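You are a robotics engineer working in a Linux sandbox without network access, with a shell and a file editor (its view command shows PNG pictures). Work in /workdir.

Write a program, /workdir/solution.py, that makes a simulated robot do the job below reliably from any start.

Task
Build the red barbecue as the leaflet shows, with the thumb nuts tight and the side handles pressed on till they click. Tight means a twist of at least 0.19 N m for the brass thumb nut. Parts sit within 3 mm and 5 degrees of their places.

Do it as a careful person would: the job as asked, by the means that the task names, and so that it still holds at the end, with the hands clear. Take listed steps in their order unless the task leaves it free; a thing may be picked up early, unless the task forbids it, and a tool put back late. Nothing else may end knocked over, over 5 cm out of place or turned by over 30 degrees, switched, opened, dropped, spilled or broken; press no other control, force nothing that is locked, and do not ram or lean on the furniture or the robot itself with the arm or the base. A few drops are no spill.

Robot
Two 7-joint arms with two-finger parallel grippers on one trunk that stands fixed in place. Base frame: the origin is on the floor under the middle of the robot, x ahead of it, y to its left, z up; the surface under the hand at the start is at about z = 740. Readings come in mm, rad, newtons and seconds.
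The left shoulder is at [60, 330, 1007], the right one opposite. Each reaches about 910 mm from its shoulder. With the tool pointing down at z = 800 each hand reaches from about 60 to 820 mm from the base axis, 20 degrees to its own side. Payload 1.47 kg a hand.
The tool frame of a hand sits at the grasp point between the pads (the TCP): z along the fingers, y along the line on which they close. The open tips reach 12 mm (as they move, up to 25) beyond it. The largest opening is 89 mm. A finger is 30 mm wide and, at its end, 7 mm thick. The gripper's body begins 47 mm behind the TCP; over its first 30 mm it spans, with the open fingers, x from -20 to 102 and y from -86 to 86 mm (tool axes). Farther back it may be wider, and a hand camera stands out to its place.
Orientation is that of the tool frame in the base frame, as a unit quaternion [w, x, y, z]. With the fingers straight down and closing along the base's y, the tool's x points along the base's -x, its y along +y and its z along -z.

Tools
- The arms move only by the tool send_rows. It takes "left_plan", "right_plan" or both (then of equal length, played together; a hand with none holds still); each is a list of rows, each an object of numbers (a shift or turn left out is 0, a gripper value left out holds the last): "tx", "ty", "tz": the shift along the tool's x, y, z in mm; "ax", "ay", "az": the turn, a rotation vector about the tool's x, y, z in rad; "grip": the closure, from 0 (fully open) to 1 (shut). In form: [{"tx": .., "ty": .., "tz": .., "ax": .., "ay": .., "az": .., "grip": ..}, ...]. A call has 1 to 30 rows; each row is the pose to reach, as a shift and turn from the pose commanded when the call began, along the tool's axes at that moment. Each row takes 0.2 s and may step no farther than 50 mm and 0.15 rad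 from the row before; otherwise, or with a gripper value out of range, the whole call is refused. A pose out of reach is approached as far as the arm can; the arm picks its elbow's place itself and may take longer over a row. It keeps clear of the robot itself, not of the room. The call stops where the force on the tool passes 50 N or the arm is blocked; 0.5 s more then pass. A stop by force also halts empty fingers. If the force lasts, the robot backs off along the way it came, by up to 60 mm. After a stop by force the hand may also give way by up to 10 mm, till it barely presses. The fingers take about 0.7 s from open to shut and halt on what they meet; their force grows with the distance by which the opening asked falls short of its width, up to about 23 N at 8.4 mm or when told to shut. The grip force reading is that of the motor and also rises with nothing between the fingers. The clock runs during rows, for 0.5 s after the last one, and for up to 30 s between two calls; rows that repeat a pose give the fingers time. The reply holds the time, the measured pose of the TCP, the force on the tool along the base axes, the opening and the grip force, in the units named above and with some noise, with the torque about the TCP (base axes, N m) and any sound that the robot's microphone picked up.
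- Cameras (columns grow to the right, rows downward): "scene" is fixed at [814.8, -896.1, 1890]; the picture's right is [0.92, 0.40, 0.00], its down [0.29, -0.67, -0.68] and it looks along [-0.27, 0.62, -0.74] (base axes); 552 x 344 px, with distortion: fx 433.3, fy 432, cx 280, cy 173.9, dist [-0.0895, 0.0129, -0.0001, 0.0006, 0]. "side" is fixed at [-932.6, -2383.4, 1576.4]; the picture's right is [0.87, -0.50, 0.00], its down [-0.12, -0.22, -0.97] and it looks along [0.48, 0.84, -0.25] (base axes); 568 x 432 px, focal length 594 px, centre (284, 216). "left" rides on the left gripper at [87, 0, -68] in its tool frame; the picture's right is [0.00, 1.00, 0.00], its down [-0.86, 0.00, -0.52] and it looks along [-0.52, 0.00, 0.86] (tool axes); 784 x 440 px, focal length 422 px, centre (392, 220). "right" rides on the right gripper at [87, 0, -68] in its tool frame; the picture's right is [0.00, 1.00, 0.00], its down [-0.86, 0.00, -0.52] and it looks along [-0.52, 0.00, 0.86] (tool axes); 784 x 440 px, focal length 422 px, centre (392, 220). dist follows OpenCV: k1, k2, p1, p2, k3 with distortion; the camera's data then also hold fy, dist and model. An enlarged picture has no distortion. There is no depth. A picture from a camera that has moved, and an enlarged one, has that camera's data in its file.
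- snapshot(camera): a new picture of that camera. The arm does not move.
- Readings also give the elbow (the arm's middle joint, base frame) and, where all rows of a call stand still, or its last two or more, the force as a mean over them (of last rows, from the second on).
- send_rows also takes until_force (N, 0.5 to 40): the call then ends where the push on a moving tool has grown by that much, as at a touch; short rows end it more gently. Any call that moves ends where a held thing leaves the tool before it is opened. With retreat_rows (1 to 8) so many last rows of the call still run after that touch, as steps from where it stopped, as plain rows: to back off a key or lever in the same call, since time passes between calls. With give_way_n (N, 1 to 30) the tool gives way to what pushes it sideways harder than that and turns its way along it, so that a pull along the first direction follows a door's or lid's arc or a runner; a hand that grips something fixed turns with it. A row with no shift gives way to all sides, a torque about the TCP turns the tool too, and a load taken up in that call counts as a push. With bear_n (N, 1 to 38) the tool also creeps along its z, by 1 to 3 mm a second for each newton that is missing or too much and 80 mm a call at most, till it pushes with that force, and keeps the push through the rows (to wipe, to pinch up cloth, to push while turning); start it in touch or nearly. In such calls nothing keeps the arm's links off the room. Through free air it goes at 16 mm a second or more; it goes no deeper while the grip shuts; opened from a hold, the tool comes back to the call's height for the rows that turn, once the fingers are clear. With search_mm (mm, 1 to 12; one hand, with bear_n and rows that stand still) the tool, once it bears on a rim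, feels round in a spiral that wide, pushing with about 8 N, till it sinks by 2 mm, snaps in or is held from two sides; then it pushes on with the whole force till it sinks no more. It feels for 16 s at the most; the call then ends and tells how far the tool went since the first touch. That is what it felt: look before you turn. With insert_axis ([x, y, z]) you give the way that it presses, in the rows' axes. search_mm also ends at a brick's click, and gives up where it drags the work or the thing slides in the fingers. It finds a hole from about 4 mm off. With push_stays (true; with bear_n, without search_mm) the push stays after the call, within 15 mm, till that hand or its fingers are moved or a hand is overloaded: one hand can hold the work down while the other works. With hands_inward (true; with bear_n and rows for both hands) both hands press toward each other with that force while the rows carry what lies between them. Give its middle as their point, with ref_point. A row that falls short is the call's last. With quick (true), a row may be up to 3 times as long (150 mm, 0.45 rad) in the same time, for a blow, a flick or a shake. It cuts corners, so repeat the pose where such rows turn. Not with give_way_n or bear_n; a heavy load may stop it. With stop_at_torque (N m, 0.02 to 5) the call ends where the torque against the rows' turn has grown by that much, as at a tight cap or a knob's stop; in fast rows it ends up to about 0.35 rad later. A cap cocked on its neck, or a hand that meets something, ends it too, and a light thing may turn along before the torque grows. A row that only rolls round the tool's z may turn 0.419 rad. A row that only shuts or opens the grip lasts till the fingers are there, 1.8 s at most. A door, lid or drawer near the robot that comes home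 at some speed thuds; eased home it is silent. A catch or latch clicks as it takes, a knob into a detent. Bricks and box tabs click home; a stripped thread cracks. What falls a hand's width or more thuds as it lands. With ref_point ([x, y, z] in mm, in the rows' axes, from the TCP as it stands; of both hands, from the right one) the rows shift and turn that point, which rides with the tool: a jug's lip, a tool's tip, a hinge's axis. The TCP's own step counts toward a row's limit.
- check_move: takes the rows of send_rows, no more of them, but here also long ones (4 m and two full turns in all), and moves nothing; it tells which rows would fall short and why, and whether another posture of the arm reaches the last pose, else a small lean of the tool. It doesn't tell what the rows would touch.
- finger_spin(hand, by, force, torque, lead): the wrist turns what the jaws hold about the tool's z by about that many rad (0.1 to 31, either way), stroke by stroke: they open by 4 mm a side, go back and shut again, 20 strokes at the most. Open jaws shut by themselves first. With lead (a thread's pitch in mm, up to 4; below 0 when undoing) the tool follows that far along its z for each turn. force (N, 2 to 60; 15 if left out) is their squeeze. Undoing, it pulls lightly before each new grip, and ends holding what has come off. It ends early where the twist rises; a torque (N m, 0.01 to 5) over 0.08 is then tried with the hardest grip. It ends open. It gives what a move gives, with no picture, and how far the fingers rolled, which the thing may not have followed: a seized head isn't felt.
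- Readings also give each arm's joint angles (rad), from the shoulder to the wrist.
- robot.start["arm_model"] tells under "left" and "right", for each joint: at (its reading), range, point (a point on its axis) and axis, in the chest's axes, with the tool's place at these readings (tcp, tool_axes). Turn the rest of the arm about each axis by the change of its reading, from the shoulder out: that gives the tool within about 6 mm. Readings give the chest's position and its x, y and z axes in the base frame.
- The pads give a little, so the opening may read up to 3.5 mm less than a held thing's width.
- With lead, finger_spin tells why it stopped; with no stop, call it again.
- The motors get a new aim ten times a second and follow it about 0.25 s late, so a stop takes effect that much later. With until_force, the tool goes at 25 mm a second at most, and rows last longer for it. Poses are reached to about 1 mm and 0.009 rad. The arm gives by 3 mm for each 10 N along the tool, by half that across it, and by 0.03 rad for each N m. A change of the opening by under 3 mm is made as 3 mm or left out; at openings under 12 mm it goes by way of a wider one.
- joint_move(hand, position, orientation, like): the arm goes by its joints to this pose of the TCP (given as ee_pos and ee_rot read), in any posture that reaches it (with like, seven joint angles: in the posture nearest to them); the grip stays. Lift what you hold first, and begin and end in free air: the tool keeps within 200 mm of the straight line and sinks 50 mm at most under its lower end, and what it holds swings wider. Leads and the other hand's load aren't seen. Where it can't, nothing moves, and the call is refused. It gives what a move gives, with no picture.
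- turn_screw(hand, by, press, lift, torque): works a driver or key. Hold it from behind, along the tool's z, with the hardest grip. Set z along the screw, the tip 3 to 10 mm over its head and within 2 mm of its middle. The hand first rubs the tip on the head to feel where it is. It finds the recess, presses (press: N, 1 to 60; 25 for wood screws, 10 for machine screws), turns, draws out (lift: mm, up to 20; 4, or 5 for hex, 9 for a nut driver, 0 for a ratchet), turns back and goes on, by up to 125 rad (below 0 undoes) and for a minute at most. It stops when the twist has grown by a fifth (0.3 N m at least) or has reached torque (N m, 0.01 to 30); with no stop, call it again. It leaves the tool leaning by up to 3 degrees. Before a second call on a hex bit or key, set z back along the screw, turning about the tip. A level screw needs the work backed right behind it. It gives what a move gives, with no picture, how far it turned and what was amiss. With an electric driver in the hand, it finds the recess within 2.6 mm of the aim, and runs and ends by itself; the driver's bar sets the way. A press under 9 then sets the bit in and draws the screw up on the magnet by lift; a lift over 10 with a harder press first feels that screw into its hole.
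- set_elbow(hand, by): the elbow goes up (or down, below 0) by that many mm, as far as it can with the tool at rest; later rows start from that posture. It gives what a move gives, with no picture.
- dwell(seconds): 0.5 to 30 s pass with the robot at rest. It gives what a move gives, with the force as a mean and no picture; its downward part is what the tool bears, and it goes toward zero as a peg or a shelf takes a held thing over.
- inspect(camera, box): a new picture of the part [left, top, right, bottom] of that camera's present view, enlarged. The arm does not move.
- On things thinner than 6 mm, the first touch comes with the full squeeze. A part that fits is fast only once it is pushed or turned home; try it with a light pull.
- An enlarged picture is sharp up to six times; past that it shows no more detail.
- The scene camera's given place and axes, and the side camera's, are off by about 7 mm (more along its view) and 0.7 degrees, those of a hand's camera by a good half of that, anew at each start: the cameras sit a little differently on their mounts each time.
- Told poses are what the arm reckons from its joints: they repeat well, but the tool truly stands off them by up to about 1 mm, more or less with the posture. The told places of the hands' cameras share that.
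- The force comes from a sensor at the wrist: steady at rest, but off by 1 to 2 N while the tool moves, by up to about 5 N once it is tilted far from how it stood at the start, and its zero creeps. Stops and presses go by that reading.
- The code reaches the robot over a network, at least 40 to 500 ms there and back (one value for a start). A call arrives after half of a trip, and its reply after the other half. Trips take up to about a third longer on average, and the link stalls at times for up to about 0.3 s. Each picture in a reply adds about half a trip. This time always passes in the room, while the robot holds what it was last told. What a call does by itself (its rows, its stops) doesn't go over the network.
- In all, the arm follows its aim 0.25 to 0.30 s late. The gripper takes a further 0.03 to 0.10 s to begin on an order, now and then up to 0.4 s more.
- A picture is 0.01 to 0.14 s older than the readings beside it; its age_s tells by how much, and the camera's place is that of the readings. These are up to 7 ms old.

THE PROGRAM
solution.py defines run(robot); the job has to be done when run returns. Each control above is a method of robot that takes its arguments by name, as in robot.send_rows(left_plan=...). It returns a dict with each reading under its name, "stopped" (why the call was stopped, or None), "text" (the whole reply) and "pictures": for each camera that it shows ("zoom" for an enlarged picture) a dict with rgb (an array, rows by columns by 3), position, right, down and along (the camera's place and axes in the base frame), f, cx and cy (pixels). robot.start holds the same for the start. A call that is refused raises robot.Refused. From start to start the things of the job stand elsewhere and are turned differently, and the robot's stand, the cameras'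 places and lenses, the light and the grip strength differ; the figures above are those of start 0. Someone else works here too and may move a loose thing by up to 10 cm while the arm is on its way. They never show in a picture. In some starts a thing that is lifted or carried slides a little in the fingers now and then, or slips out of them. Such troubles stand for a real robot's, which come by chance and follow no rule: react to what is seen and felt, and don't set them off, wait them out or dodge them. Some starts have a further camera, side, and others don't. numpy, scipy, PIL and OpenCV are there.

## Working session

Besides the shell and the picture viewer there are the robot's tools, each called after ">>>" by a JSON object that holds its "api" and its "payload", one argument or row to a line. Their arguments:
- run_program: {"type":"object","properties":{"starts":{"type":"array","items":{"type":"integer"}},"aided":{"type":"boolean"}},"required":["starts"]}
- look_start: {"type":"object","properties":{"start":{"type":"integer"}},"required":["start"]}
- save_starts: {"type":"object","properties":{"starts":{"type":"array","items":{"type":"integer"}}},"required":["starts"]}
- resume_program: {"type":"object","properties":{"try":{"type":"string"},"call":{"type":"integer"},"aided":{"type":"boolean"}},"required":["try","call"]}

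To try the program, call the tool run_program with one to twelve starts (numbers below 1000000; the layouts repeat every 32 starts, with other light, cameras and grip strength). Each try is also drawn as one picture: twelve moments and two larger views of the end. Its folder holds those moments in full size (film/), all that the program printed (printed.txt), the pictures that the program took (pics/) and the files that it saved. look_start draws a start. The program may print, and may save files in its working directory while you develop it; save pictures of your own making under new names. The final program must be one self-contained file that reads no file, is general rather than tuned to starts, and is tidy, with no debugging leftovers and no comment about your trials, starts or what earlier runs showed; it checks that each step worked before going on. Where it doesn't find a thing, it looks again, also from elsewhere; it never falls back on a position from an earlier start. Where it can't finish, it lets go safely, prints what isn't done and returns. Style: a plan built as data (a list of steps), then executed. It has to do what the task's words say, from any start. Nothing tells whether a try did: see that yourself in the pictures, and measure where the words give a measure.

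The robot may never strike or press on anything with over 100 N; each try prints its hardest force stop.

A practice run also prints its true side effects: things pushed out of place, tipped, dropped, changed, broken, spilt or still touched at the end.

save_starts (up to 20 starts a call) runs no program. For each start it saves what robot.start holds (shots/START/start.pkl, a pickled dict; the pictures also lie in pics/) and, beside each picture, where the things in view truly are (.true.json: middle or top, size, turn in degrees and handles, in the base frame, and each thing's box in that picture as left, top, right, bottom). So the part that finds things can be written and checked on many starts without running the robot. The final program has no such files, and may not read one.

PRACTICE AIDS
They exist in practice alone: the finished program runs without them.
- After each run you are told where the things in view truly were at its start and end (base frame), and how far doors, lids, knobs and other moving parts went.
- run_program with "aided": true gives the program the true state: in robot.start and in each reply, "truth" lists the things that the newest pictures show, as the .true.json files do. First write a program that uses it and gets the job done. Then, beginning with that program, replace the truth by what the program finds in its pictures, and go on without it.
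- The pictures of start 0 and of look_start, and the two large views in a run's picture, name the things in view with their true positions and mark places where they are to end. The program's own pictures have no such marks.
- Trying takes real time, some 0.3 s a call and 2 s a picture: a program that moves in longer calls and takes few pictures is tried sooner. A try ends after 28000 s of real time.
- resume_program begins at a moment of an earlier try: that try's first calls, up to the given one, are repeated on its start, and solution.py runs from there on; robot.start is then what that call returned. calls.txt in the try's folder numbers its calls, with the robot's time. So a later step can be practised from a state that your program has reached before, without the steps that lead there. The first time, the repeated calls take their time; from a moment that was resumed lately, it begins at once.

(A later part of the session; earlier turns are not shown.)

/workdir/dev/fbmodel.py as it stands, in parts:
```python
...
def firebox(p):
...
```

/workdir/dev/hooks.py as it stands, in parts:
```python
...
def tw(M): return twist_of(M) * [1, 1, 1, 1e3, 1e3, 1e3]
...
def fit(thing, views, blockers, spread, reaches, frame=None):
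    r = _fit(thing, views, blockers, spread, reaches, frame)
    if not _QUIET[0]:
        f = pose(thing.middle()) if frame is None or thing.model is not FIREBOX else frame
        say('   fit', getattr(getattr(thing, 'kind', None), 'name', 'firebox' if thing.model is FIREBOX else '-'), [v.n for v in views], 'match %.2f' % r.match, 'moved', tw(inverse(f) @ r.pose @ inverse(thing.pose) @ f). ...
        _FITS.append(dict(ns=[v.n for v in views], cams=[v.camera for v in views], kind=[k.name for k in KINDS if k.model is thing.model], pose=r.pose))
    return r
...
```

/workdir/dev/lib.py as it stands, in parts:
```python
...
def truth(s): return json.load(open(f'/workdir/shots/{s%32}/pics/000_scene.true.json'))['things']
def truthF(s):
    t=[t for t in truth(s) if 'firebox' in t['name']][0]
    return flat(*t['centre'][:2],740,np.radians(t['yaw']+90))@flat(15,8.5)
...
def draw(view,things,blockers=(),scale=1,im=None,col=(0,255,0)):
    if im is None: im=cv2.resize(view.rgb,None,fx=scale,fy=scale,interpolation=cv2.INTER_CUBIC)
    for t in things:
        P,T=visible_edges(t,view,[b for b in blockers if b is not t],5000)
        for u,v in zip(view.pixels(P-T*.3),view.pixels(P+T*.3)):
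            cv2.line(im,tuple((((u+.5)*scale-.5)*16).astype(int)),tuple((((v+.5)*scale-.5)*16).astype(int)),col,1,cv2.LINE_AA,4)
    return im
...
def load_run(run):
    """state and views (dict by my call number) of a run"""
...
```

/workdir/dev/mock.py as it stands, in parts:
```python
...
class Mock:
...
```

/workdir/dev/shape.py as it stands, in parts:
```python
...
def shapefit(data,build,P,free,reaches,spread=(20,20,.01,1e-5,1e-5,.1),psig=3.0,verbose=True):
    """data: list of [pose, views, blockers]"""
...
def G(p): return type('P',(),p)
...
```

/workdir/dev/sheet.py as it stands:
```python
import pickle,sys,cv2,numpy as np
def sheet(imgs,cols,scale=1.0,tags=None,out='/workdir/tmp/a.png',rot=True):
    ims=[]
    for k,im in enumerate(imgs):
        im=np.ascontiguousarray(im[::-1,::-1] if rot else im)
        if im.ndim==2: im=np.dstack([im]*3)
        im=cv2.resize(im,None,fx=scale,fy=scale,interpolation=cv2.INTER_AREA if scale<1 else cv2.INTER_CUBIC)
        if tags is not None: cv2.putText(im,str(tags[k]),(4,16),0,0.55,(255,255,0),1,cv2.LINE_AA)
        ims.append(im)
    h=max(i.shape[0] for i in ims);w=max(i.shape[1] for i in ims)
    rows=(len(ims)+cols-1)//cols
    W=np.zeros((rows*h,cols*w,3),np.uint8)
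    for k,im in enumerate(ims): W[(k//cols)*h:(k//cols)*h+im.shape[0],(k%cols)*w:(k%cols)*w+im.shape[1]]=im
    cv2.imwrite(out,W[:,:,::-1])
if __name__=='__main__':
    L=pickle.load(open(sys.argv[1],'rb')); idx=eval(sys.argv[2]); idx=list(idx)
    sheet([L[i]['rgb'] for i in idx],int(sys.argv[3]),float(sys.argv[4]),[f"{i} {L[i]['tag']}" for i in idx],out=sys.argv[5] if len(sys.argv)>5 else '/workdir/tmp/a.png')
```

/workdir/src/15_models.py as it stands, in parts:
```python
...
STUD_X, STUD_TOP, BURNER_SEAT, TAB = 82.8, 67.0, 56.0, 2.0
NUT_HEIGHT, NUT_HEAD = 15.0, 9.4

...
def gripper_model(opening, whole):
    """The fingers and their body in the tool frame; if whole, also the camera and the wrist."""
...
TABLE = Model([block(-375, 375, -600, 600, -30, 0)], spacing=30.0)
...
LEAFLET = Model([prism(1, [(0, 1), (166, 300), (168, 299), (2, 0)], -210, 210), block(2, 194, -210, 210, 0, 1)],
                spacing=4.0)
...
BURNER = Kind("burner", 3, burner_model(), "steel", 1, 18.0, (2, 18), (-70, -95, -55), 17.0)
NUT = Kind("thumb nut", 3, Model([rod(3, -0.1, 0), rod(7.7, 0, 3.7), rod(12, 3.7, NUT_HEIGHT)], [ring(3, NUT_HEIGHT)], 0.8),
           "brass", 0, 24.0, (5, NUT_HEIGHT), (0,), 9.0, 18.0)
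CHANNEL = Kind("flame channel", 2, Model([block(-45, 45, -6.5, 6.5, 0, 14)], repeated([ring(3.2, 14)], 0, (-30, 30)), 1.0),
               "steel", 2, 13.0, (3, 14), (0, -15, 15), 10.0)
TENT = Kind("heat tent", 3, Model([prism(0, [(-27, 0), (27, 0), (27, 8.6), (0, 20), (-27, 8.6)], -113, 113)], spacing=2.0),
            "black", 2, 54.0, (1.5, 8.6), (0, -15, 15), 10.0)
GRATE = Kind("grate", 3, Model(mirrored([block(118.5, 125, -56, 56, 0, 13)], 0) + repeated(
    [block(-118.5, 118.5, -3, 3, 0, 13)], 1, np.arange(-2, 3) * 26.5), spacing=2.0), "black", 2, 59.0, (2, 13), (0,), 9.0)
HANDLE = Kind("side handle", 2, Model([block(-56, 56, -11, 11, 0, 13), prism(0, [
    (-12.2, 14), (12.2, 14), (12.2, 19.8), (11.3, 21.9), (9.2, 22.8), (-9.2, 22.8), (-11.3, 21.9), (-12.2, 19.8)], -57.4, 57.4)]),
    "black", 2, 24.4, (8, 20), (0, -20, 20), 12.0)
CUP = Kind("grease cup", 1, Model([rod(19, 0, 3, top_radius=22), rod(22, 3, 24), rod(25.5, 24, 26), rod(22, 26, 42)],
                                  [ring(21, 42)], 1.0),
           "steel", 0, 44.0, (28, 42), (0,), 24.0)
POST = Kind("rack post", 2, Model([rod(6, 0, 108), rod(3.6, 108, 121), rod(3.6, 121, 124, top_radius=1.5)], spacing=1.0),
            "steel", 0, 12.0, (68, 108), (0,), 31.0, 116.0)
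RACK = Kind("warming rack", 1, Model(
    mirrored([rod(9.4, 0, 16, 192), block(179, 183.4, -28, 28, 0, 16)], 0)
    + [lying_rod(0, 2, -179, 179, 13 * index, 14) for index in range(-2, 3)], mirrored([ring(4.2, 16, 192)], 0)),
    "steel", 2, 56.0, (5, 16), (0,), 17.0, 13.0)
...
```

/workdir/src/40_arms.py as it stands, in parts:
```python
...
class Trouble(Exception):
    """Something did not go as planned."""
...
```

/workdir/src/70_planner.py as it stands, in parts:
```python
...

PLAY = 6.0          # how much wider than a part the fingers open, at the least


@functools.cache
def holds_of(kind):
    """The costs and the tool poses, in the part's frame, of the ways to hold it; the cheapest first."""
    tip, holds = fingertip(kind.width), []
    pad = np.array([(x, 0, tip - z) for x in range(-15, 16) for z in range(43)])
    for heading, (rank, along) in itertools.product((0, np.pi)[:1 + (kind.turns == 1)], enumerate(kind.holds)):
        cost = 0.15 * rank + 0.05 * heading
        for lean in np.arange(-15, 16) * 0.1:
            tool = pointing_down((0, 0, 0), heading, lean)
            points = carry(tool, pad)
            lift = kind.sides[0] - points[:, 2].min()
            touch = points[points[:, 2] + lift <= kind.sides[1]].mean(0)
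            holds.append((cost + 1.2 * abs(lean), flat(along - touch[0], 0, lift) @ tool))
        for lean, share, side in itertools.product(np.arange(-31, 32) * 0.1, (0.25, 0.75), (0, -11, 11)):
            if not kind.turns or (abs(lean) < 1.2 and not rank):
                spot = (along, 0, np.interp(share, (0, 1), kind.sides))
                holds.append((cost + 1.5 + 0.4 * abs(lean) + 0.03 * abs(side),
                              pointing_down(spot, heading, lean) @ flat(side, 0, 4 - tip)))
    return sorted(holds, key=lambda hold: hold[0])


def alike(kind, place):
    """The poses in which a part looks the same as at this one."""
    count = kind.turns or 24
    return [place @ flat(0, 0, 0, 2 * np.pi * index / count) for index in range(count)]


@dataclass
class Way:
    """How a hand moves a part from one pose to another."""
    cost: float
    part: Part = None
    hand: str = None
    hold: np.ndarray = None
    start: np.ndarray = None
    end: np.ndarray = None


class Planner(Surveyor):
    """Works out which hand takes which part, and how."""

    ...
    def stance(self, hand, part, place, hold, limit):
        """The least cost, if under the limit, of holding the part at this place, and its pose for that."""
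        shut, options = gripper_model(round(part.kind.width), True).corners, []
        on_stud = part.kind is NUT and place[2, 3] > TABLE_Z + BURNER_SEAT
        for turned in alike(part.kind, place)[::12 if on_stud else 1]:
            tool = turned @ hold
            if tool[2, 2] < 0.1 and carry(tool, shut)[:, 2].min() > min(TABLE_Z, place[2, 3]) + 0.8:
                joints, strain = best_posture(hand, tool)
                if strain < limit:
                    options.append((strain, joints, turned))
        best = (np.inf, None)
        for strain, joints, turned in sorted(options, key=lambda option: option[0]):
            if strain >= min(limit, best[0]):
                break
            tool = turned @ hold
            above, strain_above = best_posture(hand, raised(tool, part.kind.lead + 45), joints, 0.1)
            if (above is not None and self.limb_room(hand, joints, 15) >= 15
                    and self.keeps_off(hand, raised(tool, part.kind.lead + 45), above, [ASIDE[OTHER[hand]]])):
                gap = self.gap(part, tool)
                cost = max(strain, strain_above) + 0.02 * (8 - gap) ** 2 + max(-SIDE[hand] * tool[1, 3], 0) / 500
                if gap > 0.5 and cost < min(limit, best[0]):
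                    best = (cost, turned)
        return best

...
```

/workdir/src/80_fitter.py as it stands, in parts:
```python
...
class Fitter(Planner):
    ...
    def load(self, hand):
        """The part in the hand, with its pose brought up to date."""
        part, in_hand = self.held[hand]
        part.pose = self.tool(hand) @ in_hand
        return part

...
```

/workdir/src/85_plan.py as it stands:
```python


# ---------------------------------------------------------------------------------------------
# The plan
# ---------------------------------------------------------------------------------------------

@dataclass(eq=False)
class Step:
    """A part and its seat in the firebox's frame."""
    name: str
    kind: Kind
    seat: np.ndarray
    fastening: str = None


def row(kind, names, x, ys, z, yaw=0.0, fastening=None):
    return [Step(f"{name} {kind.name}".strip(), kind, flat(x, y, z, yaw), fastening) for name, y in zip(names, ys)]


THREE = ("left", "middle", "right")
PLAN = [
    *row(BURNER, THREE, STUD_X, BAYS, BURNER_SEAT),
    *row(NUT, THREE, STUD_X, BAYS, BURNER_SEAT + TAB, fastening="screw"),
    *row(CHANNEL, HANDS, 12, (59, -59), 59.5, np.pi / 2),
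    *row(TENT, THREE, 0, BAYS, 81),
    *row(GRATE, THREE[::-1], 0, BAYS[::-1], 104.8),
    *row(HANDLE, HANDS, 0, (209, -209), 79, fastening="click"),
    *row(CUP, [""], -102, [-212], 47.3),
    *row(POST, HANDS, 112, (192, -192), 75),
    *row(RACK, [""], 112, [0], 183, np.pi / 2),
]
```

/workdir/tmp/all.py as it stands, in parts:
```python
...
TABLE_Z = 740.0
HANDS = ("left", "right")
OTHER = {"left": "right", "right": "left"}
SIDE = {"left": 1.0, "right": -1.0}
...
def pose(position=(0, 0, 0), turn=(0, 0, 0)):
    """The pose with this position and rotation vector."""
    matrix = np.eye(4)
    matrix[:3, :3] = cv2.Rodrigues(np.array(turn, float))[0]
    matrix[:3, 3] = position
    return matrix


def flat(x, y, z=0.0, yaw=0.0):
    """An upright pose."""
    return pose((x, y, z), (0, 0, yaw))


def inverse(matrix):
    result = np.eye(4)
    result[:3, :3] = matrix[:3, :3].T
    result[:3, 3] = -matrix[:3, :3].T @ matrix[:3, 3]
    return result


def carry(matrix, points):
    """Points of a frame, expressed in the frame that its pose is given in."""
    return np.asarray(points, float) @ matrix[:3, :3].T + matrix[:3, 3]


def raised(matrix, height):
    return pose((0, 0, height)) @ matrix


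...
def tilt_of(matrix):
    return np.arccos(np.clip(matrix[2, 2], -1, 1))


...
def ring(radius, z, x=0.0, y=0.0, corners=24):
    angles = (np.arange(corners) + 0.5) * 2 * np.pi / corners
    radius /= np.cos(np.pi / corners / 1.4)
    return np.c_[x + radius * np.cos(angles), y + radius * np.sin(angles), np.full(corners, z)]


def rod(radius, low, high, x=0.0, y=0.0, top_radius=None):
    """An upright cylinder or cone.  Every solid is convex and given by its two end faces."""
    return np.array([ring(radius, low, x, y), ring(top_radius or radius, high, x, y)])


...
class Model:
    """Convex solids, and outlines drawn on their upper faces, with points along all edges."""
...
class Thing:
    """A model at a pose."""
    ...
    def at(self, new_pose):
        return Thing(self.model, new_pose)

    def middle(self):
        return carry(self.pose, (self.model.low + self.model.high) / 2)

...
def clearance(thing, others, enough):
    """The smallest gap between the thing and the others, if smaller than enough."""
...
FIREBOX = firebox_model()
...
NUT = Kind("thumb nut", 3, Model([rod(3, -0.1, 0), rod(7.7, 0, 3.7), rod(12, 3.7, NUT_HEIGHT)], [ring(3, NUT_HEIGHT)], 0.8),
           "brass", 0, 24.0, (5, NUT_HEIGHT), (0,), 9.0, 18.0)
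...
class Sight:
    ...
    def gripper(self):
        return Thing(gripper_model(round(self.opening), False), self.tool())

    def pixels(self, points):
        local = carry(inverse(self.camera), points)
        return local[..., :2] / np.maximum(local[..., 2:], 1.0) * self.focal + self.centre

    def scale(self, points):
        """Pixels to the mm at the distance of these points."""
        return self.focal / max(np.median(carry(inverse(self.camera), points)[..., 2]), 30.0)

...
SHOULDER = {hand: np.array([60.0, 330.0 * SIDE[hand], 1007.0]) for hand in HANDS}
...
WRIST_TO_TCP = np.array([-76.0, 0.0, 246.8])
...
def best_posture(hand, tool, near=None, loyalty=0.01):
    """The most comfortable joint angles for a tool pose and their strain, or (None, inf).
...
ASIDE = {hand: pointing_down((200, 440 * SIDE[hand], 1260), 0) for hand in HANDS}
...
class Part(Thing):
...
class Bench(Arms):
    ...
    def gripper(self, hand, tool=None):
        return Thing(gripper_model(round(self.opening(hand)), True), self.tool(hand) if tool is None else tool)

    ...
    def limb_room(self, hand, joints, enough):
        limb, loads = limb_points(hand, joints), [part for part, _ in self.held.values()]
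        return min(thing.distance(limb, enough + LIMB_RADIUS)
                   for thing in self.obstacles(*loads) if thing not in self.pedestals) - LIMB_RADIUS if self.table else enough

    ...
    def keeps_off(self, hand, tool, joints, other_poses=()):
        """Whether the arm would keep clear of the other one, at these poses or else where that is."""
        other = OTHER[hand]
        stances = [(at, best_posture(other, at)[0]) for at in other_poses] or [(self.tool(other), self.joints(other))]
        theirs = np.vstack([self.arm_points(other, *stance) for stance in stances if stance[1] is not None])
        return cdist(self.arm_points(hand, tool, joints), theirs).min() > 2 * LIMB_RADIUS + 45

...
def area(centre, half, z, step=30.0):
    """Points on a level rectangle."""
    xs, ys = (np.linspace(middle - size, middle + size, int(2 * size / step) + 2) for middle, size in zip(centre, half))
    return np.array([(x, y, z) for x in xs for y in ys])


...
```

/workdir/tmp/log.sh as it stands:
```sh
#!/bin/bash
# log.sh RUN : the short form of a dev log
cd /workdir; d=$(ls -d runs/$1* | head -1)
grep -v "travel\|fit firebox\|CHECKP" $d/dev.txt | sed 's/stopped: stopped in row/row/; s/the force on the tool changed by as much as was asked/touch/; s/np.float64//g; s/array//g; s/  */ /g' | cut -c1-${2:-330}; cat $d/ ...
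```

>>> {"api": "resume_program", "payload": {
  "try": "017_start65",
  "call": 112
}}

```text
start 65: the program ran to its end; ended at 383 s after 123 calls; force stops 0; side effects: none; picture: runs/024_start65/film.png
truly, at the start (base frame, mm): red firebox middle [591.0, -23.0, 796.0], turned -87.0 degrees; short burner tube middle [368.0, -307.0, 749.0], turned -81.0 degrees; short heat tent middle [588.0, -492.0, 750.0], turned -3.0 degrees; narrow iron grate middle [386.0, 309.0, 746.0], turned -94.0 degrees; short burner tube middle [379.0, -375.0, 749.0], turned -85.0 degrees; short heat tent middle [681.0, -478.0, 750.0], turned -3.0 degrees; narrow iron grate middle [424.0, 467.0, 746.0], turned -90.0 degrees; short burner tube middle [365.0, -451.0, 749.0], turned -82.0 degrees; short heat tent middle [844.0, -482.0, 750.0], turned -47.0 degrees; narrow iron grate middle [635.0, 363.0, 746.0], turned -4.0 degrees; flame channel middle [339.0, 200.0, 747.0], turned 2.0 degrees; rack post middle [494.0, -523.0, 806.0], turned -88.0 degrees; flame channel middle [393.0, -104.0, 747.0], turned -110.0 degrees; rack post middle [496.0, -573.0, 806.0], turned -88.0 degrees; warming rack middle [302.0, -40.0, 748.0], turned -90.0 degrees; grease cup middle [754.0, -315.0, 761.0], turned 99.0 degrees
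truly, at the end (base frame, mm): red firebox middle [591.0, -23.0, 796.0], turned -87.0 degrees; short burner tube middle [597.0, 105.0, 805.0], turned -87.0 degrees; short heat tent middle [606.0, -13.0, 830.0], turned 93.0 degrees; narrow iron grate middle [346.0, 272.0, 746.0], turned -97.0 degrees; short burner tube middle [602.0, -13.0, 805.0], turned -87.0 degrees; short heat tent middle [600.0, 105.0, 830.0], turned 93.0 degrees; narrow iron grate middle [424.0, 467.0, 746.0], turned -90.0 degrees; short burner tube middle [608.0, -131.0, 805.0], turned -87.0 degrees; short heat tent middle [611.0, -131.0, 830.0], turned -87.0 degrees; narrow iron grate middle [635.0, 363.0, 746.0], turned -4.0 degrees; flame channel middle [614.0, 46.0, 805.0], turned 93.0 degrees; rack post middle [494.0, -523.0, 806.0], turned -88.0 degrees; flame channel middle [621.0, -72.0, 805.0], turned 93.0 degrees; rack post middle [496.0, -573.0, 806.0], turned -88.0 degrees; warming rack middle [302.0, -40.0, 748.0], turned -90.0 degrees; grease cup middle [754.0, -315.0, 761.0], turned 99.0 degrees
```

```bash
cd /workdir && tmp/log.sh 024
```

```text
[112] resumed 017_start65 3 172.8 171.1
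[112] === STEP 6 left flame channel
[112] WAY left cost 0.59 lean 0.00 from [337. 201. 741.] to [614. 48. 799.] direct
[116] fit flame channel [116] match 0.82 moved [ 1.3 0.2 -0.5 0.1 0.1 -0.7]
[120] took F [ 0.2 0.1 -0.4] T [-0.01 0.05 0. ] w 12.8
[127] fit flame channel [125, 127] match 0.55 moved [-1. -0.2 1. 15.9 30. 9.6]
[127] fit - [125, 127] match 0.69 moved [ 0.4 0.3 -0.2 -16.4 -29.4 -11.1]
[129] lowered: height -0.8 off [ 0.1 0.1 -0.8 -0.7 -0.4 -0.1] F [-1.2 0.5 3.1] T [0.05 0.02 0.01] w 12.8
[136] fit flame channel [132, 136] match 0.64 moved [ 0.1 -0.2 -0.9 27.7 13.8 3.8]
[136] fit - [132, 136] match 0.74 moved [ -0. 0. 0.1 -21.2 -54.2 -3.6]
[136] RESULT left flame channel [ 0.2 0.4 -0.7 40.6 4.4 0.8]
[136] === STEP 7 right flame channel
[136] WAY left cost 2.25 lean 0.90 from [ 391. -103. 741.] to [620. -70. 799.] direct
[144] fit flame channel [144] match 0.88 moved [ 1.5 -0.7 0.1 -0.3 0.1 5.8]
[148] took F [ 0.5 0.1 -0.4] T [-0.01 0.05 0.06] w 13.3
[157] fit flame channel [155, 157] match 0.44 moved [ -1.6 -0.9 0. -57.2 24.7 -18.4]
[157] fit - [155, 157] match 0.77 moved [ 0.6 0.6 -1.3 46.4 10.6 16.9]
[159] lowered: height -1.2 off [ 0.7 0.1 -1.2 -2.7 -5.2 -2.9] F [-0.8 0.1 2.4] T [-0.17 0.03 0. ] w 13.3
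[164] fit flame channel [162, 164] match 0.40 moved [ -1.5 -2. 0.3 6.7 287.4 12. ]
[164] fit - [162, 164] match 0.76 moved [ 1.9 1.5 -0.8 -7.1 -282.7 -14.2]
[164] RESULT right flame channel [ 0.5 0.3 -0.5 -4.7 0.2 -2.2]
[164] === STEP 8 left heat tent
[164] WAY right cost 0.31 lean 0.00 from [ 680. -477. 741.] to [599. 106. 821.] direct
[167] fit heat tent [167] match 0.88 moved [ 0.7 0.3 0.2 -0.1 -1.1 -2. ]
[171] took F [ 0.3 0.3 -0.9] T [-0.04 0.03 -0.02] w 53.9
[179] fit heat tent [177, 179] match 0.69 moved [ 1.5 1.2 0.1 -9.2 -1.2 -0.1]
[179] fit - [177, 179] match 0.77 moved [-0.4 -0.4 -0.1 10.4 4.2 -2. ]
[181] send_rows row 16 (right hand): touch | 
[181] lowered: height 0.3 off [ 0.4 0.1 0.3 -2.7 -0.9 -1.1] F [-0.2 -0.4 0.9] T [-0.03 -0.17 -0.04] w 53.9
[186] fit heat tent [184, 186] match 0.66 moved [ 0.5 0.8 0.9 -20.9 1.5 -2.4]
[186] fit - [184, 186] match 0.76 moved [-0. -0.5 -0.5 16.5 0. 1.2]
[186] RESULT left heat tent [ 0.5 0.2 0.3 -4.3 1.8 -1.2]
[186] === STEP 9 middle heat tent
[186] WAY right cost 0.02 lean -0.00 from [ 587. -491. 741.] to [605. -12. 821.] direct
[190] fit heat tent [190] match 0.86 moved [ 1.1 -0.4 0.2 -0.1 -1.1 -1.7]
[194] took F [ 0.1 0.6 -0.7] T [-0.1 0. -0.02] w 53.9
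[200] fit heat tent [198, 200] match 0.57 moved [ -0.1 1.3 0.5 -15.6 -0.1 0.2]
[200] fit - [198, 200] match 0.71 moved [-0.1 -0.6 -0.4 16.1 0.1 1.9]
[202] send_rows row 16 (right hand): touch | 
[202] lowered: height 0.4 off [ 0.2 -0.1 0.4 -1.6 -1.9 -0.8] F [-0.1 0.2 0.2] T [-0.06 -0.06 -0.02] w 53.9
[207] fit heat tent [205, 207] match 0.56 moved [ -0.5 0.1 0.3 -24.5 -1.6 -1.2]
[207] fit - [205, 207] match 0.69 moved [ 0.8 -0.4 0. 19.6 1.7 1.6]
[207] RESULT middle heat tent [ 0.2 -0.3 0.3 -4.9 0.3 0.4]
[207] === STEP 10 right heat tent
[207] WAY right cost 1.43 lean 0.79 from [ 843. -481. 741.] to [ 611. -130. 821.] direct
[212] fit heat tent [212] match 0.77 moved [ 0.5 -0.4 0.4 -2.8 -2.7 -0.1]
[216] took F [ 1.6 1.2 -0.5] T [-0.21 0.22 0.02] w 53.9
[224] fit heat tent [222, 224] match 0.61 moved [ 0. 0.9 0.6 -25.2 -18.5 0.1]
[224] fit - [222, 224] match 0.73 moved [-0.4 0.2 1. 10.4 9.2 -2.7]
[226] send_rows row 15 (right hand): touch | 
[226] lowered: height 1.2 off [ 0. 0.5 1.2 1.7 -1.8 -0.9] F [0.3 0.2 0.2] T [-0.05 -0.07 -0.01] w 53.9
[231] fit heat tent [229, 231] match 0.50 moved [ -1.9 0. 0.3 -41.4 -11.7 3.1]
[231] fit - [229, 231] match 0.72 moved [ 1.3 0.3 0.1 34.9 10.3 -3.6]
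[231] RESULT right heat tent [-0.5 0.3 0.4 -6.6 -1.1 -0.5]
[231] === STEP 11 right grate
[231] WAY left cost 0.59 lean -0.19 from [385. 309. 741.] to [ 611. -130. 845.] direct
[235] fit grate [235] match 0.15 moved [-7.1 -1.2 -0.8 1.7 -6.5 41.6]
[235] Traceback (most recent call last):
 File "solution.py", line 1696, in run
 if b.mount(st, PLAN[k + 1:]): break
 ~~~~~~~^^^^^^^^^^^^^^^^^^
 File "solution.py", line 1560, in mount
 self.take(way)
 ~~~~~~~~~^^^^^
 File "solution.py", line 1656, in new
 r = old(self, *a, **k); after(self, r, *a, **k); return r
 File "solution.py", line 1411, in take
 raise Trouble(f"the {kind.name} isn't where it was")
<run_path>.Trouble: the grate isn't where it was
```

```bash
cd /workdir
cat dev/shape.py; cat > tmp/n2.py <<'E'
import sys; sys.path.insert(0,'/workdir/dev')
from lib import *
S,W=load_run('023'); ims=[]
for f in S['fits']:
    if f['kind']==['thumb nut']:
        for n,c in zip(f['ns'],f['cams']):
            if n in (120,143,151,153,196,199,264,266,206,216,218,277):
                v=W[n]; v.camera=c; v.f=f
for n in (120,143,151,153,196,199,264,266,206,216,218,277):
    v=W[n]; t=Thing(NUT.model,v.f['pose']); c=v.pixels(t.middle()); r=int(20*v.scale(t.middle())); k=190/r
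    im=draw(v,[t],[],scale=k); x,y=(c*k).astype(int); im=cv2.copyMakeBorder(im,200,200,200,200,0); ims.append(im[y+10:y+390,x+10:x+390])
cv2.imwrite('/workdir/tmp/a.png',np.vstack([np.hstack(ims[i:i+4]) for i in range(0,12,4)])[:,:,::-1])
E
python3 tmp/n2.py
```

```text
from lib import *
def shapefit(data,build,P,free,reaches,spread=(20,20,.01,1e-5,1e-5,.1),psig=3.0,verbose=True):
    """data: list of [pose, views, blockers]"""
    P=dict(P)
    for reach in reaches:
        m=build(P); D=[(build({**P,k:P[k]+1e-4}).points-m.points)/1e-4 for k in free]
        nx=len(free)+6*len(data); rows=[]
        for j,(T,views,blk) in enumerate(data):
            for v in views:
                eye=carry(inverse(T),v.camera[:3,3]); i=np.flatnonzero(m.outline(eye)); i=i[v.shows(carry(T,m.points[i]),blk)]; i=i[~m.hides(m.points[i],eye)]
                if len(i)<6: continue
                e=Edges(v,carry(T,m.points[i]),m.tangents[i]@T[:3,:3].T,reach,T)
                J=np.zeros((len(i),nx)); J[:,len(free)+6*j:len(free)+6*j+6]=e.jacobian
                for k,d in enumerate(D): J[:,k]=(e.jacobian[:,:3]*d[i]).sum(1)
                e.jacobian=J; rows.append(e)
        sig=np.r_[np.full(len(free),psig),np.tile(spread,len(data))]; x=np.zeros(nx)
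        for it in range(8):
            A=np.diag(1/sig**2); b=np.zeros(nx)
            for e in rows:
                t,w=e.pull(x); A+=e.jacobian.T@(e.jacobian*w[:,None]); b+=e.jacobian.T@(w*t)
            x=np.linalg.solve(A,b)
        for k,n in enumerate(free): P[n]+=x[k]
        for j,d in enumerate(data): y=x[len(free)+6*j:][:6]; d[0]=d[0]@pose(y[:3],y[3:])
    sd=np.sqrt(np.diag(np.linalg.inv(A)))
    if verbose: print(', '.join(f'{k}={P[k]:.2f}'+(f'(±{sd[j]:.1f})' if sd[j]>.15 else '') for j,k in enumerate(free)),'match %.2f'%np.concatenate([e.match(x) for e in rows]).mean())
    return P
def G(p): return type('P',(),p)
def tri(obs):
    A=np.zeros((3,3));b=np.zeros(3)
    for v,(u,w) in obs:
        d=unit(v.camera[:3,:3]@np.r_[(np.array([u,w])-v.centre)/v.focal,1]); M=np.eye(3)-np.outer(d,d); A+=M;b+=M@v.camera[:3,3]
    return np.linalg.solve(A,b)
def onplane(v,uv,z):
    d=v.camera[:3,:3]@np.r_[(np.array(uv)-v.centre)/v.focal,1]; return v.camera[:3,3]+d*(z-v.camera[2,3])/d[2]
```

View /workdir/tmp/a.png

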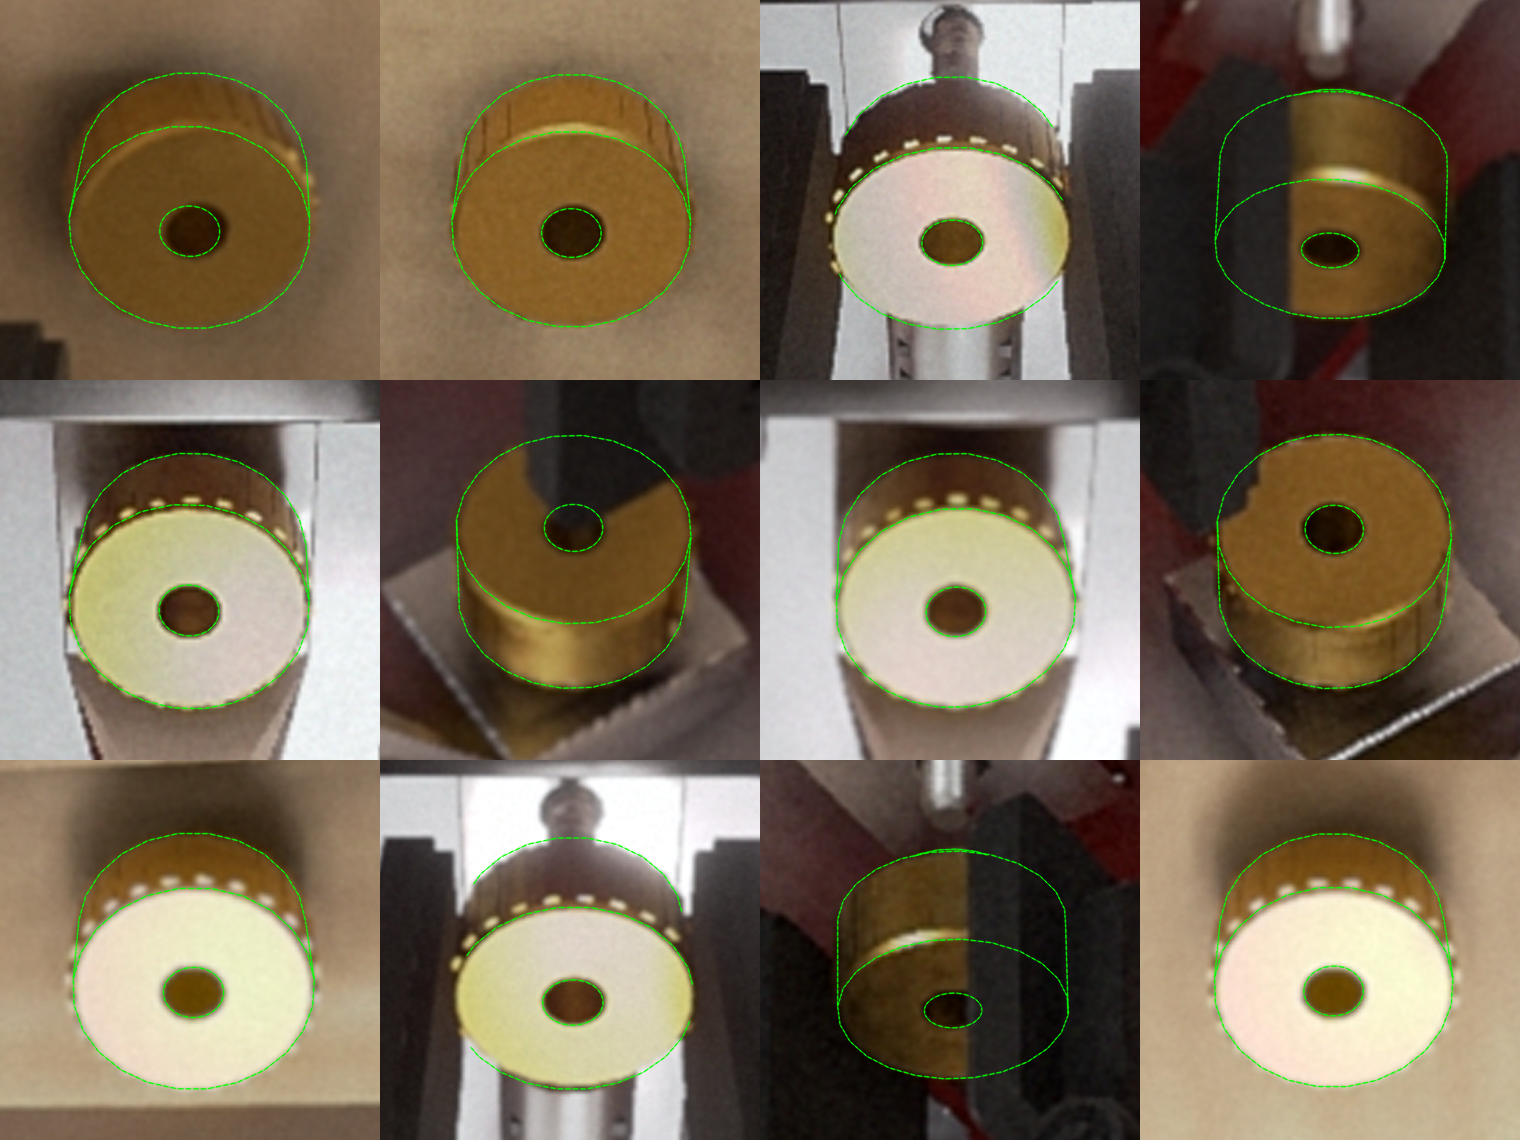

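```bash
cd /workdir && cat > tmp/n3.py <<'E'
import sys; sys.path.insert(0,'/workdir/dev')
from shape import *
S,W=load_run('023'); data=[]; fb=Thing(FIREBOX,S['firebox'])
print([ (v['n'],v['zoom']) for v in S['views']])
def last(n): return [f for f in S['fits'] if n in f['ns'] and f['kind']][-1]
for ns,z in (((196,199),798),((264,266),798)):
    f=last(ns[0])
    for n,c in zip(f['ns'],f['cams']): W[n].camera=c
    data.append([flat(*f['pose'][:2,3],z),[W[n] for n in ns],[W[ns[0]].gripper()]])
zs=[v['n'] for v in S['views']]
for n in (120,143,206):
    k=zs.index(n); data.append([flat(*last(n)['pose'][:2,3],740),[W[m] for m in zs[k-2:k+1]],[]])
def build(P):
    g=G(P); return Model([rod(7.7,0,g.c),rod(g.r,g.c,g.h-g.ch),rod(g.r,g.h-g.ch,g.h,top_radius=g.rt)],[ring(g.hole,g.h)],0.8)
P=shapefit(data,build,dict(r=12.2,c=4.5,h=16,ch=0.7,rt=11.7,hole=3),['r','c','h','rt','hole'],(1.0,.6,.4,.3),(2,2,.01,1e-4,1e-4,1e-5))
def build(P):
    g=G(P); return Model([rod(7.7,0,g.c),rod(g.r,g.c,g.h,top_radius=g.rt)],[ring(g.hole,g.h)],0.8)
P=shapefit(data,build,dict(r=12.2,c=4.5,h=16,rt=11.7,hole=3),['r','c','h','rt','hole'],(1.0,.6,.4,.3),(2,2,.01,1e-4,1e-4,1e-5))
m=build(P)
for T,vs,bl in data:
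    r=fit(Thing(m,T),vs,bl,(2,2,2,.1,.1,0),(1.5,.8,.4)); print(tw(inverse(T)@r.pose).round(1),'%.2f'%r.match)
E
python3 tmp/n3.py
```

```text
[(115, True), (117, True), (120, False), (135, True), (138, True), (143, False), (151, False), (153, True), (196, False), (199, True), (201, True), (203, True), (206, False), (216, False), (218, True), (264, False), (266, True), (271, True), (273, True), (277, False), (285, False), (287, True)]
r=11.83, c=4.74, h=16.01, rt=11.94, hole=2.86 match 0.71
r=12.01, c=5.13(±0.2), h=16.23, rt=11.83, hole=2.88 match 0.72
[ -0.3  -0.1  -0.2 -14.2  22.5  -0. ] 0.80
[ 0.   0.1 -0.1 12.3 -1.8 -0. ] 0.80
[  0.1   0.3  -0.6  15.1 -14.1   0. ] 0.61
[-0.5  0.5  0.4 25.5 24.1  0. ] 0.75
[-0.5  0.1 -0.2  4.8 15.1  0. ] 0.69
```

```bash
cd /workdir && python3 - <<'E'
p='src/15_models.py'; s=open(p).read()
s=s.replace("NUT_HEIGHT, NUT_HEAD = 15.0, 9.4","NUT_HEIGHT, NUT_COLLAR, NUT_HEAD = 16.0, 4.7, 10.3")
s=s.replace('''Model([rod(3, -0.1, 0), rod(7.7, 0, 3.7), rod(12, 3.7, NUT_HEIGHT)], [ring(3, NUT_HEIGHT)], 0.8),
           "brass", 0, 24.0, (5, NUT_HEIGHT), (0,), 9.0, 18.0)''','''Model([rod(2.9, -0.1, 0), rod(7.7, 0, NUT_COLLAR), rod(12, NUT_COLLAR, NUT_HEIGHT)],
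                                 [ring(2.9, NUT_HEIGHT)], 0.8), "brass", 0, 24.0, (6, NUT_HEIGHT), (0,), 9.0, 18.0)''')
open(p,'w').write(s)
p='src/85_plan.py'; s=open(p).read()
s=s.replace("(59, -59), 59.5,","(59, -59), 58.8,")
open(p,'w').write(s)

p='src/70_planner.py'; s=open(p).read()
a=s.index("def alike(")
s=s[:a]+'''@functools.cache
def spins(count):
    return np.array([flat(0, 0, 0, 2 * np.pi * index / count) for index in range(count)])


def alike(kind, place):
    """The poses in which a part looks the same as at this one."""
    return place @ spins(kind.turns or 24)


def on_table(part, place):
    """The place, raised or lowered until the part touches the table."""
    return raised(place, TABLE_Z - carry(place, part.model.corners)[:, 2].min())


@dataclass
class Way:
    """How a hand moves a part from one pose to another."""
    cost: float
    part: Part = None
    hand: str = None
    hold: np.ndarray = None
    start: np.ndarray = None
    end: np.ndarray = None


class Planner(Surveyor):
    """Works out which hand takes which part, and how."""

    def gap(self, part, tool):
        """The room round the open gripper on its way down to this pose, up to 8 mm."""
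        gripper, obstacles = Thing(gripper_model(round(part.kind.width + PLAY), True), tool), self.obstacles(part)
        gap = 8.0
        for height in (0, 14, 40):
            gap = clearance(gripper.at(raised(tool, height)), obstacles, gap) if gap > 0 else gap
        return gap

    def stance(self, hand, part, place, hold):
        """The least cost of holding the part at this place, and its pose for that."""
        kind = part.kind
        on_stud = kind is NUT and place[2, 3] > TABLE_Z + BURNER_SEAT and tilt_of(place) < 0.01
        places = alike(kind, place)[::12 if on_stud else 1]
        tools = places @ hold
        lowest = (tools[:, 2, :3] @ gripper_model(round(kind.width), True).corners.T).min(1) + tools[:, 2, 3]
        handy = ((tools[:, 2, 2] < 0.1) & (np.abs(tools[:, 2, 1]) < 0.6) & (lowest > TABLE_Z + 0.8)
                 & (np.linalg.norm(tools[:, :3, 3] - WRIST_TO_TCP[2] * tools[:, :3, 2] - SHOULDER[hand], axis=1) < 730))
        options = [(*best_posture(hand, turned @ hold), turned) for turned in places[handy]]
        best = (MOST_COST, None)
        for joints, strain, turned in sorted(options, key=lambda option: option[1]):
            tool = turned @ hold
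            crossing, over = max(-SIDE[hand] * tool[1, 3], 0) / 500, raised(tool, kind.lead + 45)
            if strain + crossing >= best[0]:
                break
            above, strain_above = best_posture(hand, over, joints, 0.1)
            if (above is not None and self.limb_room(hand, joints, 15) >= 15
                    and self.keeps_off(hand, over, above, [ASIDE[OTHER[hand]]])):
                gap = self.gap(part, tool)
                cost = max(strain, strain_above) + 0.02 * (8 - gap) ** 2 + crossing
                if gap > 0.5 and cost < best[0]:
                    best = (cost, turned)
        return best

    def best_way(self, parts, goal, memo, square=False, limit=MOST_COST):
        """The cheapest way to move one of the parts, rather an early one, to the goal; if square, without a lean."""
        def stance(part, place):
            key = (hand, id(part), id(hold), place.tobytes())
            if key not in memo:
                memo[key] = self.stance(hand, part, place, hold)
            return memo[key]

        best = Way(limit)
        for (cost, hold), hand in itertools.product(holds_of(parts[0].kind)[:1 if square else None], HANDS):
            for rank, part in enumerate(parts):
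                spent = cost + 0.4 * rank
                if spent < best.cost:
                    taking, start = stance(part, part.pose)
                    if spent + taking < best.cost:
                        setting, end = stance(part, goal)
                        if spent + taking + setting < best.cost:
                            best = Way(spent + taking + setting, part, hand, hold, start, end)
        return best

    def free_spots(self, part, tilt=0.0):
        """Poses on the table with room round them, those handy for both hands first."""
        middle = (part.model.low + part.model.high) / 2
        spots = carry(self.table.pose, area((0, 0), TABLE.high[:2] - 60, 0, 25))
        far = np.max([np.linalg.norm(spots - SHOULDER[hand], axis=1) for hand in HANDS], axis=0)
        yaws = np.arange(4 if tilt else 1 + (part.kind.turns > 0)) * np.pi / 2
        taken, obstacles, room = [], self.obstacles(part), 45 if tilt else 22
        for spot in spots[np.argsort(far)]:
            if all(np.linalg.norm(spot - other) > 60 for other in taken):
                places = [on_table(part, flat(*spot, yaw) @ pose(turn=(0, tilt, 0)) @ pose(-middle)) for yaw in yaws]
                places = [place for place in places if all(
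                    clearance(part.at(raised(place, height)), obstacles, room) >= room for height in (0, 40, 80))]
                taken += [spot] * bool(places)
                yield from places

    def next_way(self, parts, goal, square, halts):
        """The way to the goal, or else the way to a halt from which the part can be taken there."""
        memo = {}
        best = direct = self.best_way(parts, goal, memo, square)
        for part in parts if best.cost > 2.0 else ():
            for halt in itertools.chain(halts, itertools.islice(self.free_spots(part), 8)):
                second = self.best_way([Part(part.model, halt, part.kind)], goal, memo, square, best.cost - 1.2) \\
                    if False else None
                first = self.best_way([part], halt, memo, limit=best.cost - 1.2)
                if first.part:
                    start, part.pose = part.pose, halt
                    first.cost += 1.2 + self.best_way([part], goal, memo, square, best.cost - 1.2 - first.cost).cost
                    part.pose = start
                    best = first if first.cost < best.cost - 0.01 else best
        if not best.part and not parts[0].kind.turns and tilt_of(parts[0].pose) > 1.0:
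            best = self.righting_way(parts[0], memo)
        if not best.part:
            raise Trouble(f"no hand can take a {parts[0].kind.name} to its place")
        return best, best is direct

    def righting_way(self, part, memo):
        """The way to turn a round part so far that it falls from its head on its side, or from its side on its foot."""
        best = Way(2 * MOST_COST)
        for halt in itertools.islice(self.free_spots(part, 1.83 if tilt_of(part.pose) > 2.2 else 0.26), 16):
            way = self.best_way([part], halt, memo, limit=best.cost)
            best = way if way.part else best
        return best
'''
s=s.replace('''                second = self.best_way([Part(part.model, halt, part.kind)], goal, memo, square, best.cost - 1.2) \\
                    if False else None
''','')
s=s.replace('''PLAY = 6.0          # how much wider than a part the fingers open, at the least
''','''PLAY = 6.0          # how much wider than a part the fingers open, at the least
MOST_COST = 7.0
''')
s=s.replace("best = (MOST_COST, None)","best = (np.inf, None)")
open(p,'w').write(s)
E
cat > tmp/plan32.py <<'E'
import sys; sys.path.insert(0,'/workdir/dev')
from lib import *
from mock import Mock
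KT={'burner':BURNER,'tent':TENT,'grate':GRATE,'channel':CHANNEL,'post':POST,'rack':RACK,'cup':CUP}
def bench(s):
    b=Planner(Mock()); Fb=truthF(s); b.firebox=Thing(FIREBOX,Fb); T=truth(s); posts=[]
    for t in T:
        k=next((K for n,K in KT.items() if n in t['name']),None)
        if k is None: continue
        yaw=np.radians(t['yaw']+(0 if k in (CHANNEL,RACK) else 90)); mid=(k.model.low+k.model.high)/2*(1,1,0)
        b.parts.append(Part(k.model,flat(*t['centre'][:2],744 if k is POST else 740,yaw)@pose(-mid),k))
        if k is POST: posts.append(b.parts[-1].pose)
    c=np.array([t['centre'][:2] for t in T]); 
    b.table=Thing(TABLE,flat(Fb[0,3]+20,Fb[1,3],740)); b.leaflet=Thing(LEAFLET,b.table.pose@flat(160,0))
    return b
if __name__=='__main__':
  for s in map(int,sys.argv[1:]):
    b=bench(s); line=[]; t00=time.time()
    for k,st in enumerate(PLAN):
        if st.kind in (NUT,HANDLE): continue
        goal=b.firebox.pose@st.seat; t0=time.time(); out=''; hard=False
        for leg in range(3):
            parts=sorted((p for p in b.parts if p.kind is st.kind and not p.mounted),key=lambda part: -part.middle()[1] * st.seat[1, 3])
            halts=[b.firebox.pose@o.seat for o in PLAN[k+1:] if o.kind is st.kind and not o.fastening]
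            try: w,direct=b.next_way(parts,goal,st.fastening=='screw',halts)
            except (Trouble,IndexError) as e:
                out+=' FAIL'+str([carry(inverse(b.firebox.pose),p.middle())[:2].round() for p in parts]); hard=True
                if parts: parts[0].pose=goal; parts[0].mounted=True
                break
            T=w.start@w.hold; out+=f' {w.hand[0]}{w.cost:.1f}/{np.arcsin(T[2,0]):.1f}'+('' if direct else f' via {w.end[:3,3].round()}'); hard|=w.cost>2.5 or not direct
            w.part.pose=w.end
            if direct: w.part.mounted=True; break
        if hard: line.append(st.name+out)
    print(s,b.firebox.pose[:2,3].round(),'%.0fs'%(time.time()-t00),' | '.join(line),flush=True)
E
python3 - <<'E'
import json,numpy as np,pickle,glob
for r in ['014_start96','014_start97','014_start98','014_start101','014_start102','014_start103']:
    S=pickle.load(open(f'/workdir/runs/{r}/state.pkl','rb')); s=int(r.split('start')[1])%32
    print(r,S['firebox'][:2,3].round(),S['table'][:2,3].round(),S['leaflet'][:2,3].round())
    T=json.load(open(f'/workdir/shots/{s}/pics/000_scene.true.json'))['things']
    if s==0:
        for n,P,_ in S['parts']: print(n,P[:2,3].round(),np.degrees(np.arctan2(P[1,0],P[0,0])).round())
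        for t in T: print(t['name'],t['centre'],t['yaw'])
E
```

```text
014_start96 [508. 212.] [555. 222.] [721. 208.]
thumb nut [ 205. -279.] 0.0
thumb nut [ 253. -343.] 0.0
thumb nut [ 212. -206.] 0.0
grate [609. 660.] 88.0
grate [336. 717.] 3.0
grate [357. 558.] 4.0
heat tent [ 704. -197.] 84.0
heat tent [ 527. -208.] 90.0
heat tent [ 617. -199.] 90.0
warming rack [292. 213.] 88.0
burner [ 416. -123.] -2.0
burner [413. -70.] -1.0
burner [ 275. -188.] 178.0
side handle [677. 379.] 81.0
side handle [756. 639.] 112.0
grease cup [ 849. -149.] 0.0
flame channel [277. 450.] 16.0
flame channel [285. -17.] 1.0
rack post [ 450. -259.] -1.0
rack post [ 450. -309.] -1.0
red firebox [494.0, 204.0, 796.0] -90.0
short burner tube [327.0, -67.0, 749.0] -91.0
short heat tent [527.0, -207.0, 750.0] 0.0
narrow iron grate [358.0, 558.0, 746.0] -86.0
short burner tube [329.0, -120.0, 749.0] -92.0
short heat tent [618.0, -199.0, 750.0] 0.0
narrow iron grate [338.0, 717.0, 746.0] -86.0
short burner tube [361.0, -190.0, 749.0] 88.0
short heat tent [704.0, -196.0, 750.0] -6.0
narrow iron grate [610.0, 660.0, 746.0] -3.0
flame channel [278.0, 450.0, 747.0] 16.0
rack post [451.0, -258.0, 806.0] -91.0
flame channel [285.0, -16.0, 747.0] 0.0
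rack post [450.0, -308.0, 806.0] -91.0
warming rack [293.0, 214.0, 748.0] -92.0
grease cup [849.0, -149.0, 761.0] -1.0
014_start97 [605. -13.] [607. -28.] [776. -25.]
014_start98 [517. 141.] [558. 121.] [681. 122.]
014_start101 [531.  20.] [542.  24.] [696.  49.]
014_start102 [569.  83.] [545.  73.] [722. 114.]
014_start103 [568.  93.] [559.  73.] [726.  73.]
```

```bash
cd /workdir && sed -i 's/Fb\[0,3\]+20/Fb[0,3]+25/; s/flat(160,0))/flat(140,0))/' tmp/plan32.py && (timeout 570 python3 tmp/plan32.py $(seq 0 2 31) > tmp/o1.txt 2>&1 & timeout 570 python3 tmp/plan32.py $(seq 1 2 31) > tmp/o2.txt 2>&1; wait); sort -n tmp/o1.txt tmp/o2.txt | sed 's/array//g; s/  */ /g' | cut -c1-330
```

```text
0 [509. 212.] 8s warming rack FAIL[([-216., 2.])]
1 [606. -14.] 6s 
2 [517. 142.] 9s right burner r2.9/0.0 | right heat tent FAIL[([ 374., -403.])]
3 [566. 92.] 7s 
4 [569. 74.] 8s right flame channel FAIL[([-196., 128.])] | right heat tent FAIL[([ 294., -434.])]
5 [531. 20.] 6s 
6 [569. 83.] 8s 
7 [568. 93.] 8s right heat tent FAIL[([ 233., -399.])]
8 [582. -28.] 5s 
9 [594. 114.] 9s right flame channel FAIL[([-206., -130.])]
10 [530. 183.] 7s 
11 [525. 56.] 7s 
12 [562. 88.] 8s 
13 [540. 125.] 7s right heat tent FAIL[([ 323., -389.])]
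14 [542. 202.] 8s 
15 [545. 87.] 8s 
16 [550. 119.] 7s left flame channel FAIL[([-198., 143.]), ([-197., -123.])] | right flame channel FAIL[([-197., -123.])]
17 [525. 153.] 9s warming rack FAIL[([-226., -23.])]
18 [594. 146.] 7s right heat tent FAIL[([ 187., -432.])]
19 [642. -4.] 6s right heat tent FAIL[([ 224., -436.])]
20 [519. 224.] 6s right flame channel FAIL[([-196., -22.])]
21 [619. 74.] 15s right flame channel FAIL[([-217., -40.])] | right heat tent FAIL[([ 298., -332.])] | left rack post r1.4/0.0 via [402. -0. 740.] l0.1/0.1
22 [590. 17.] 9s grease cup r3.6/-0.6
23 [554. 52.] 7s right flame channel FAIL[([-202., -9.])]
24 [539. 38.] 8s warming rack FAIL[([-223., -3.])]
25 [546. 112.] 8s right heat tent FAIL[([ 222., -510.])]
26 [599. -3.] 6s 
27 [524. 27.] 7s 
28 [509. 169.] 8s warming rack l2.7/-0.6
29 [571. 92.] 9s warming rack FAIL[([-236., -13.])]
30 [574. 100.] 9s warming rack FAIL[([-237., -41.])]
31 [537. 91.] 8s right flame channel FAIL[([-217., 47.])]
```

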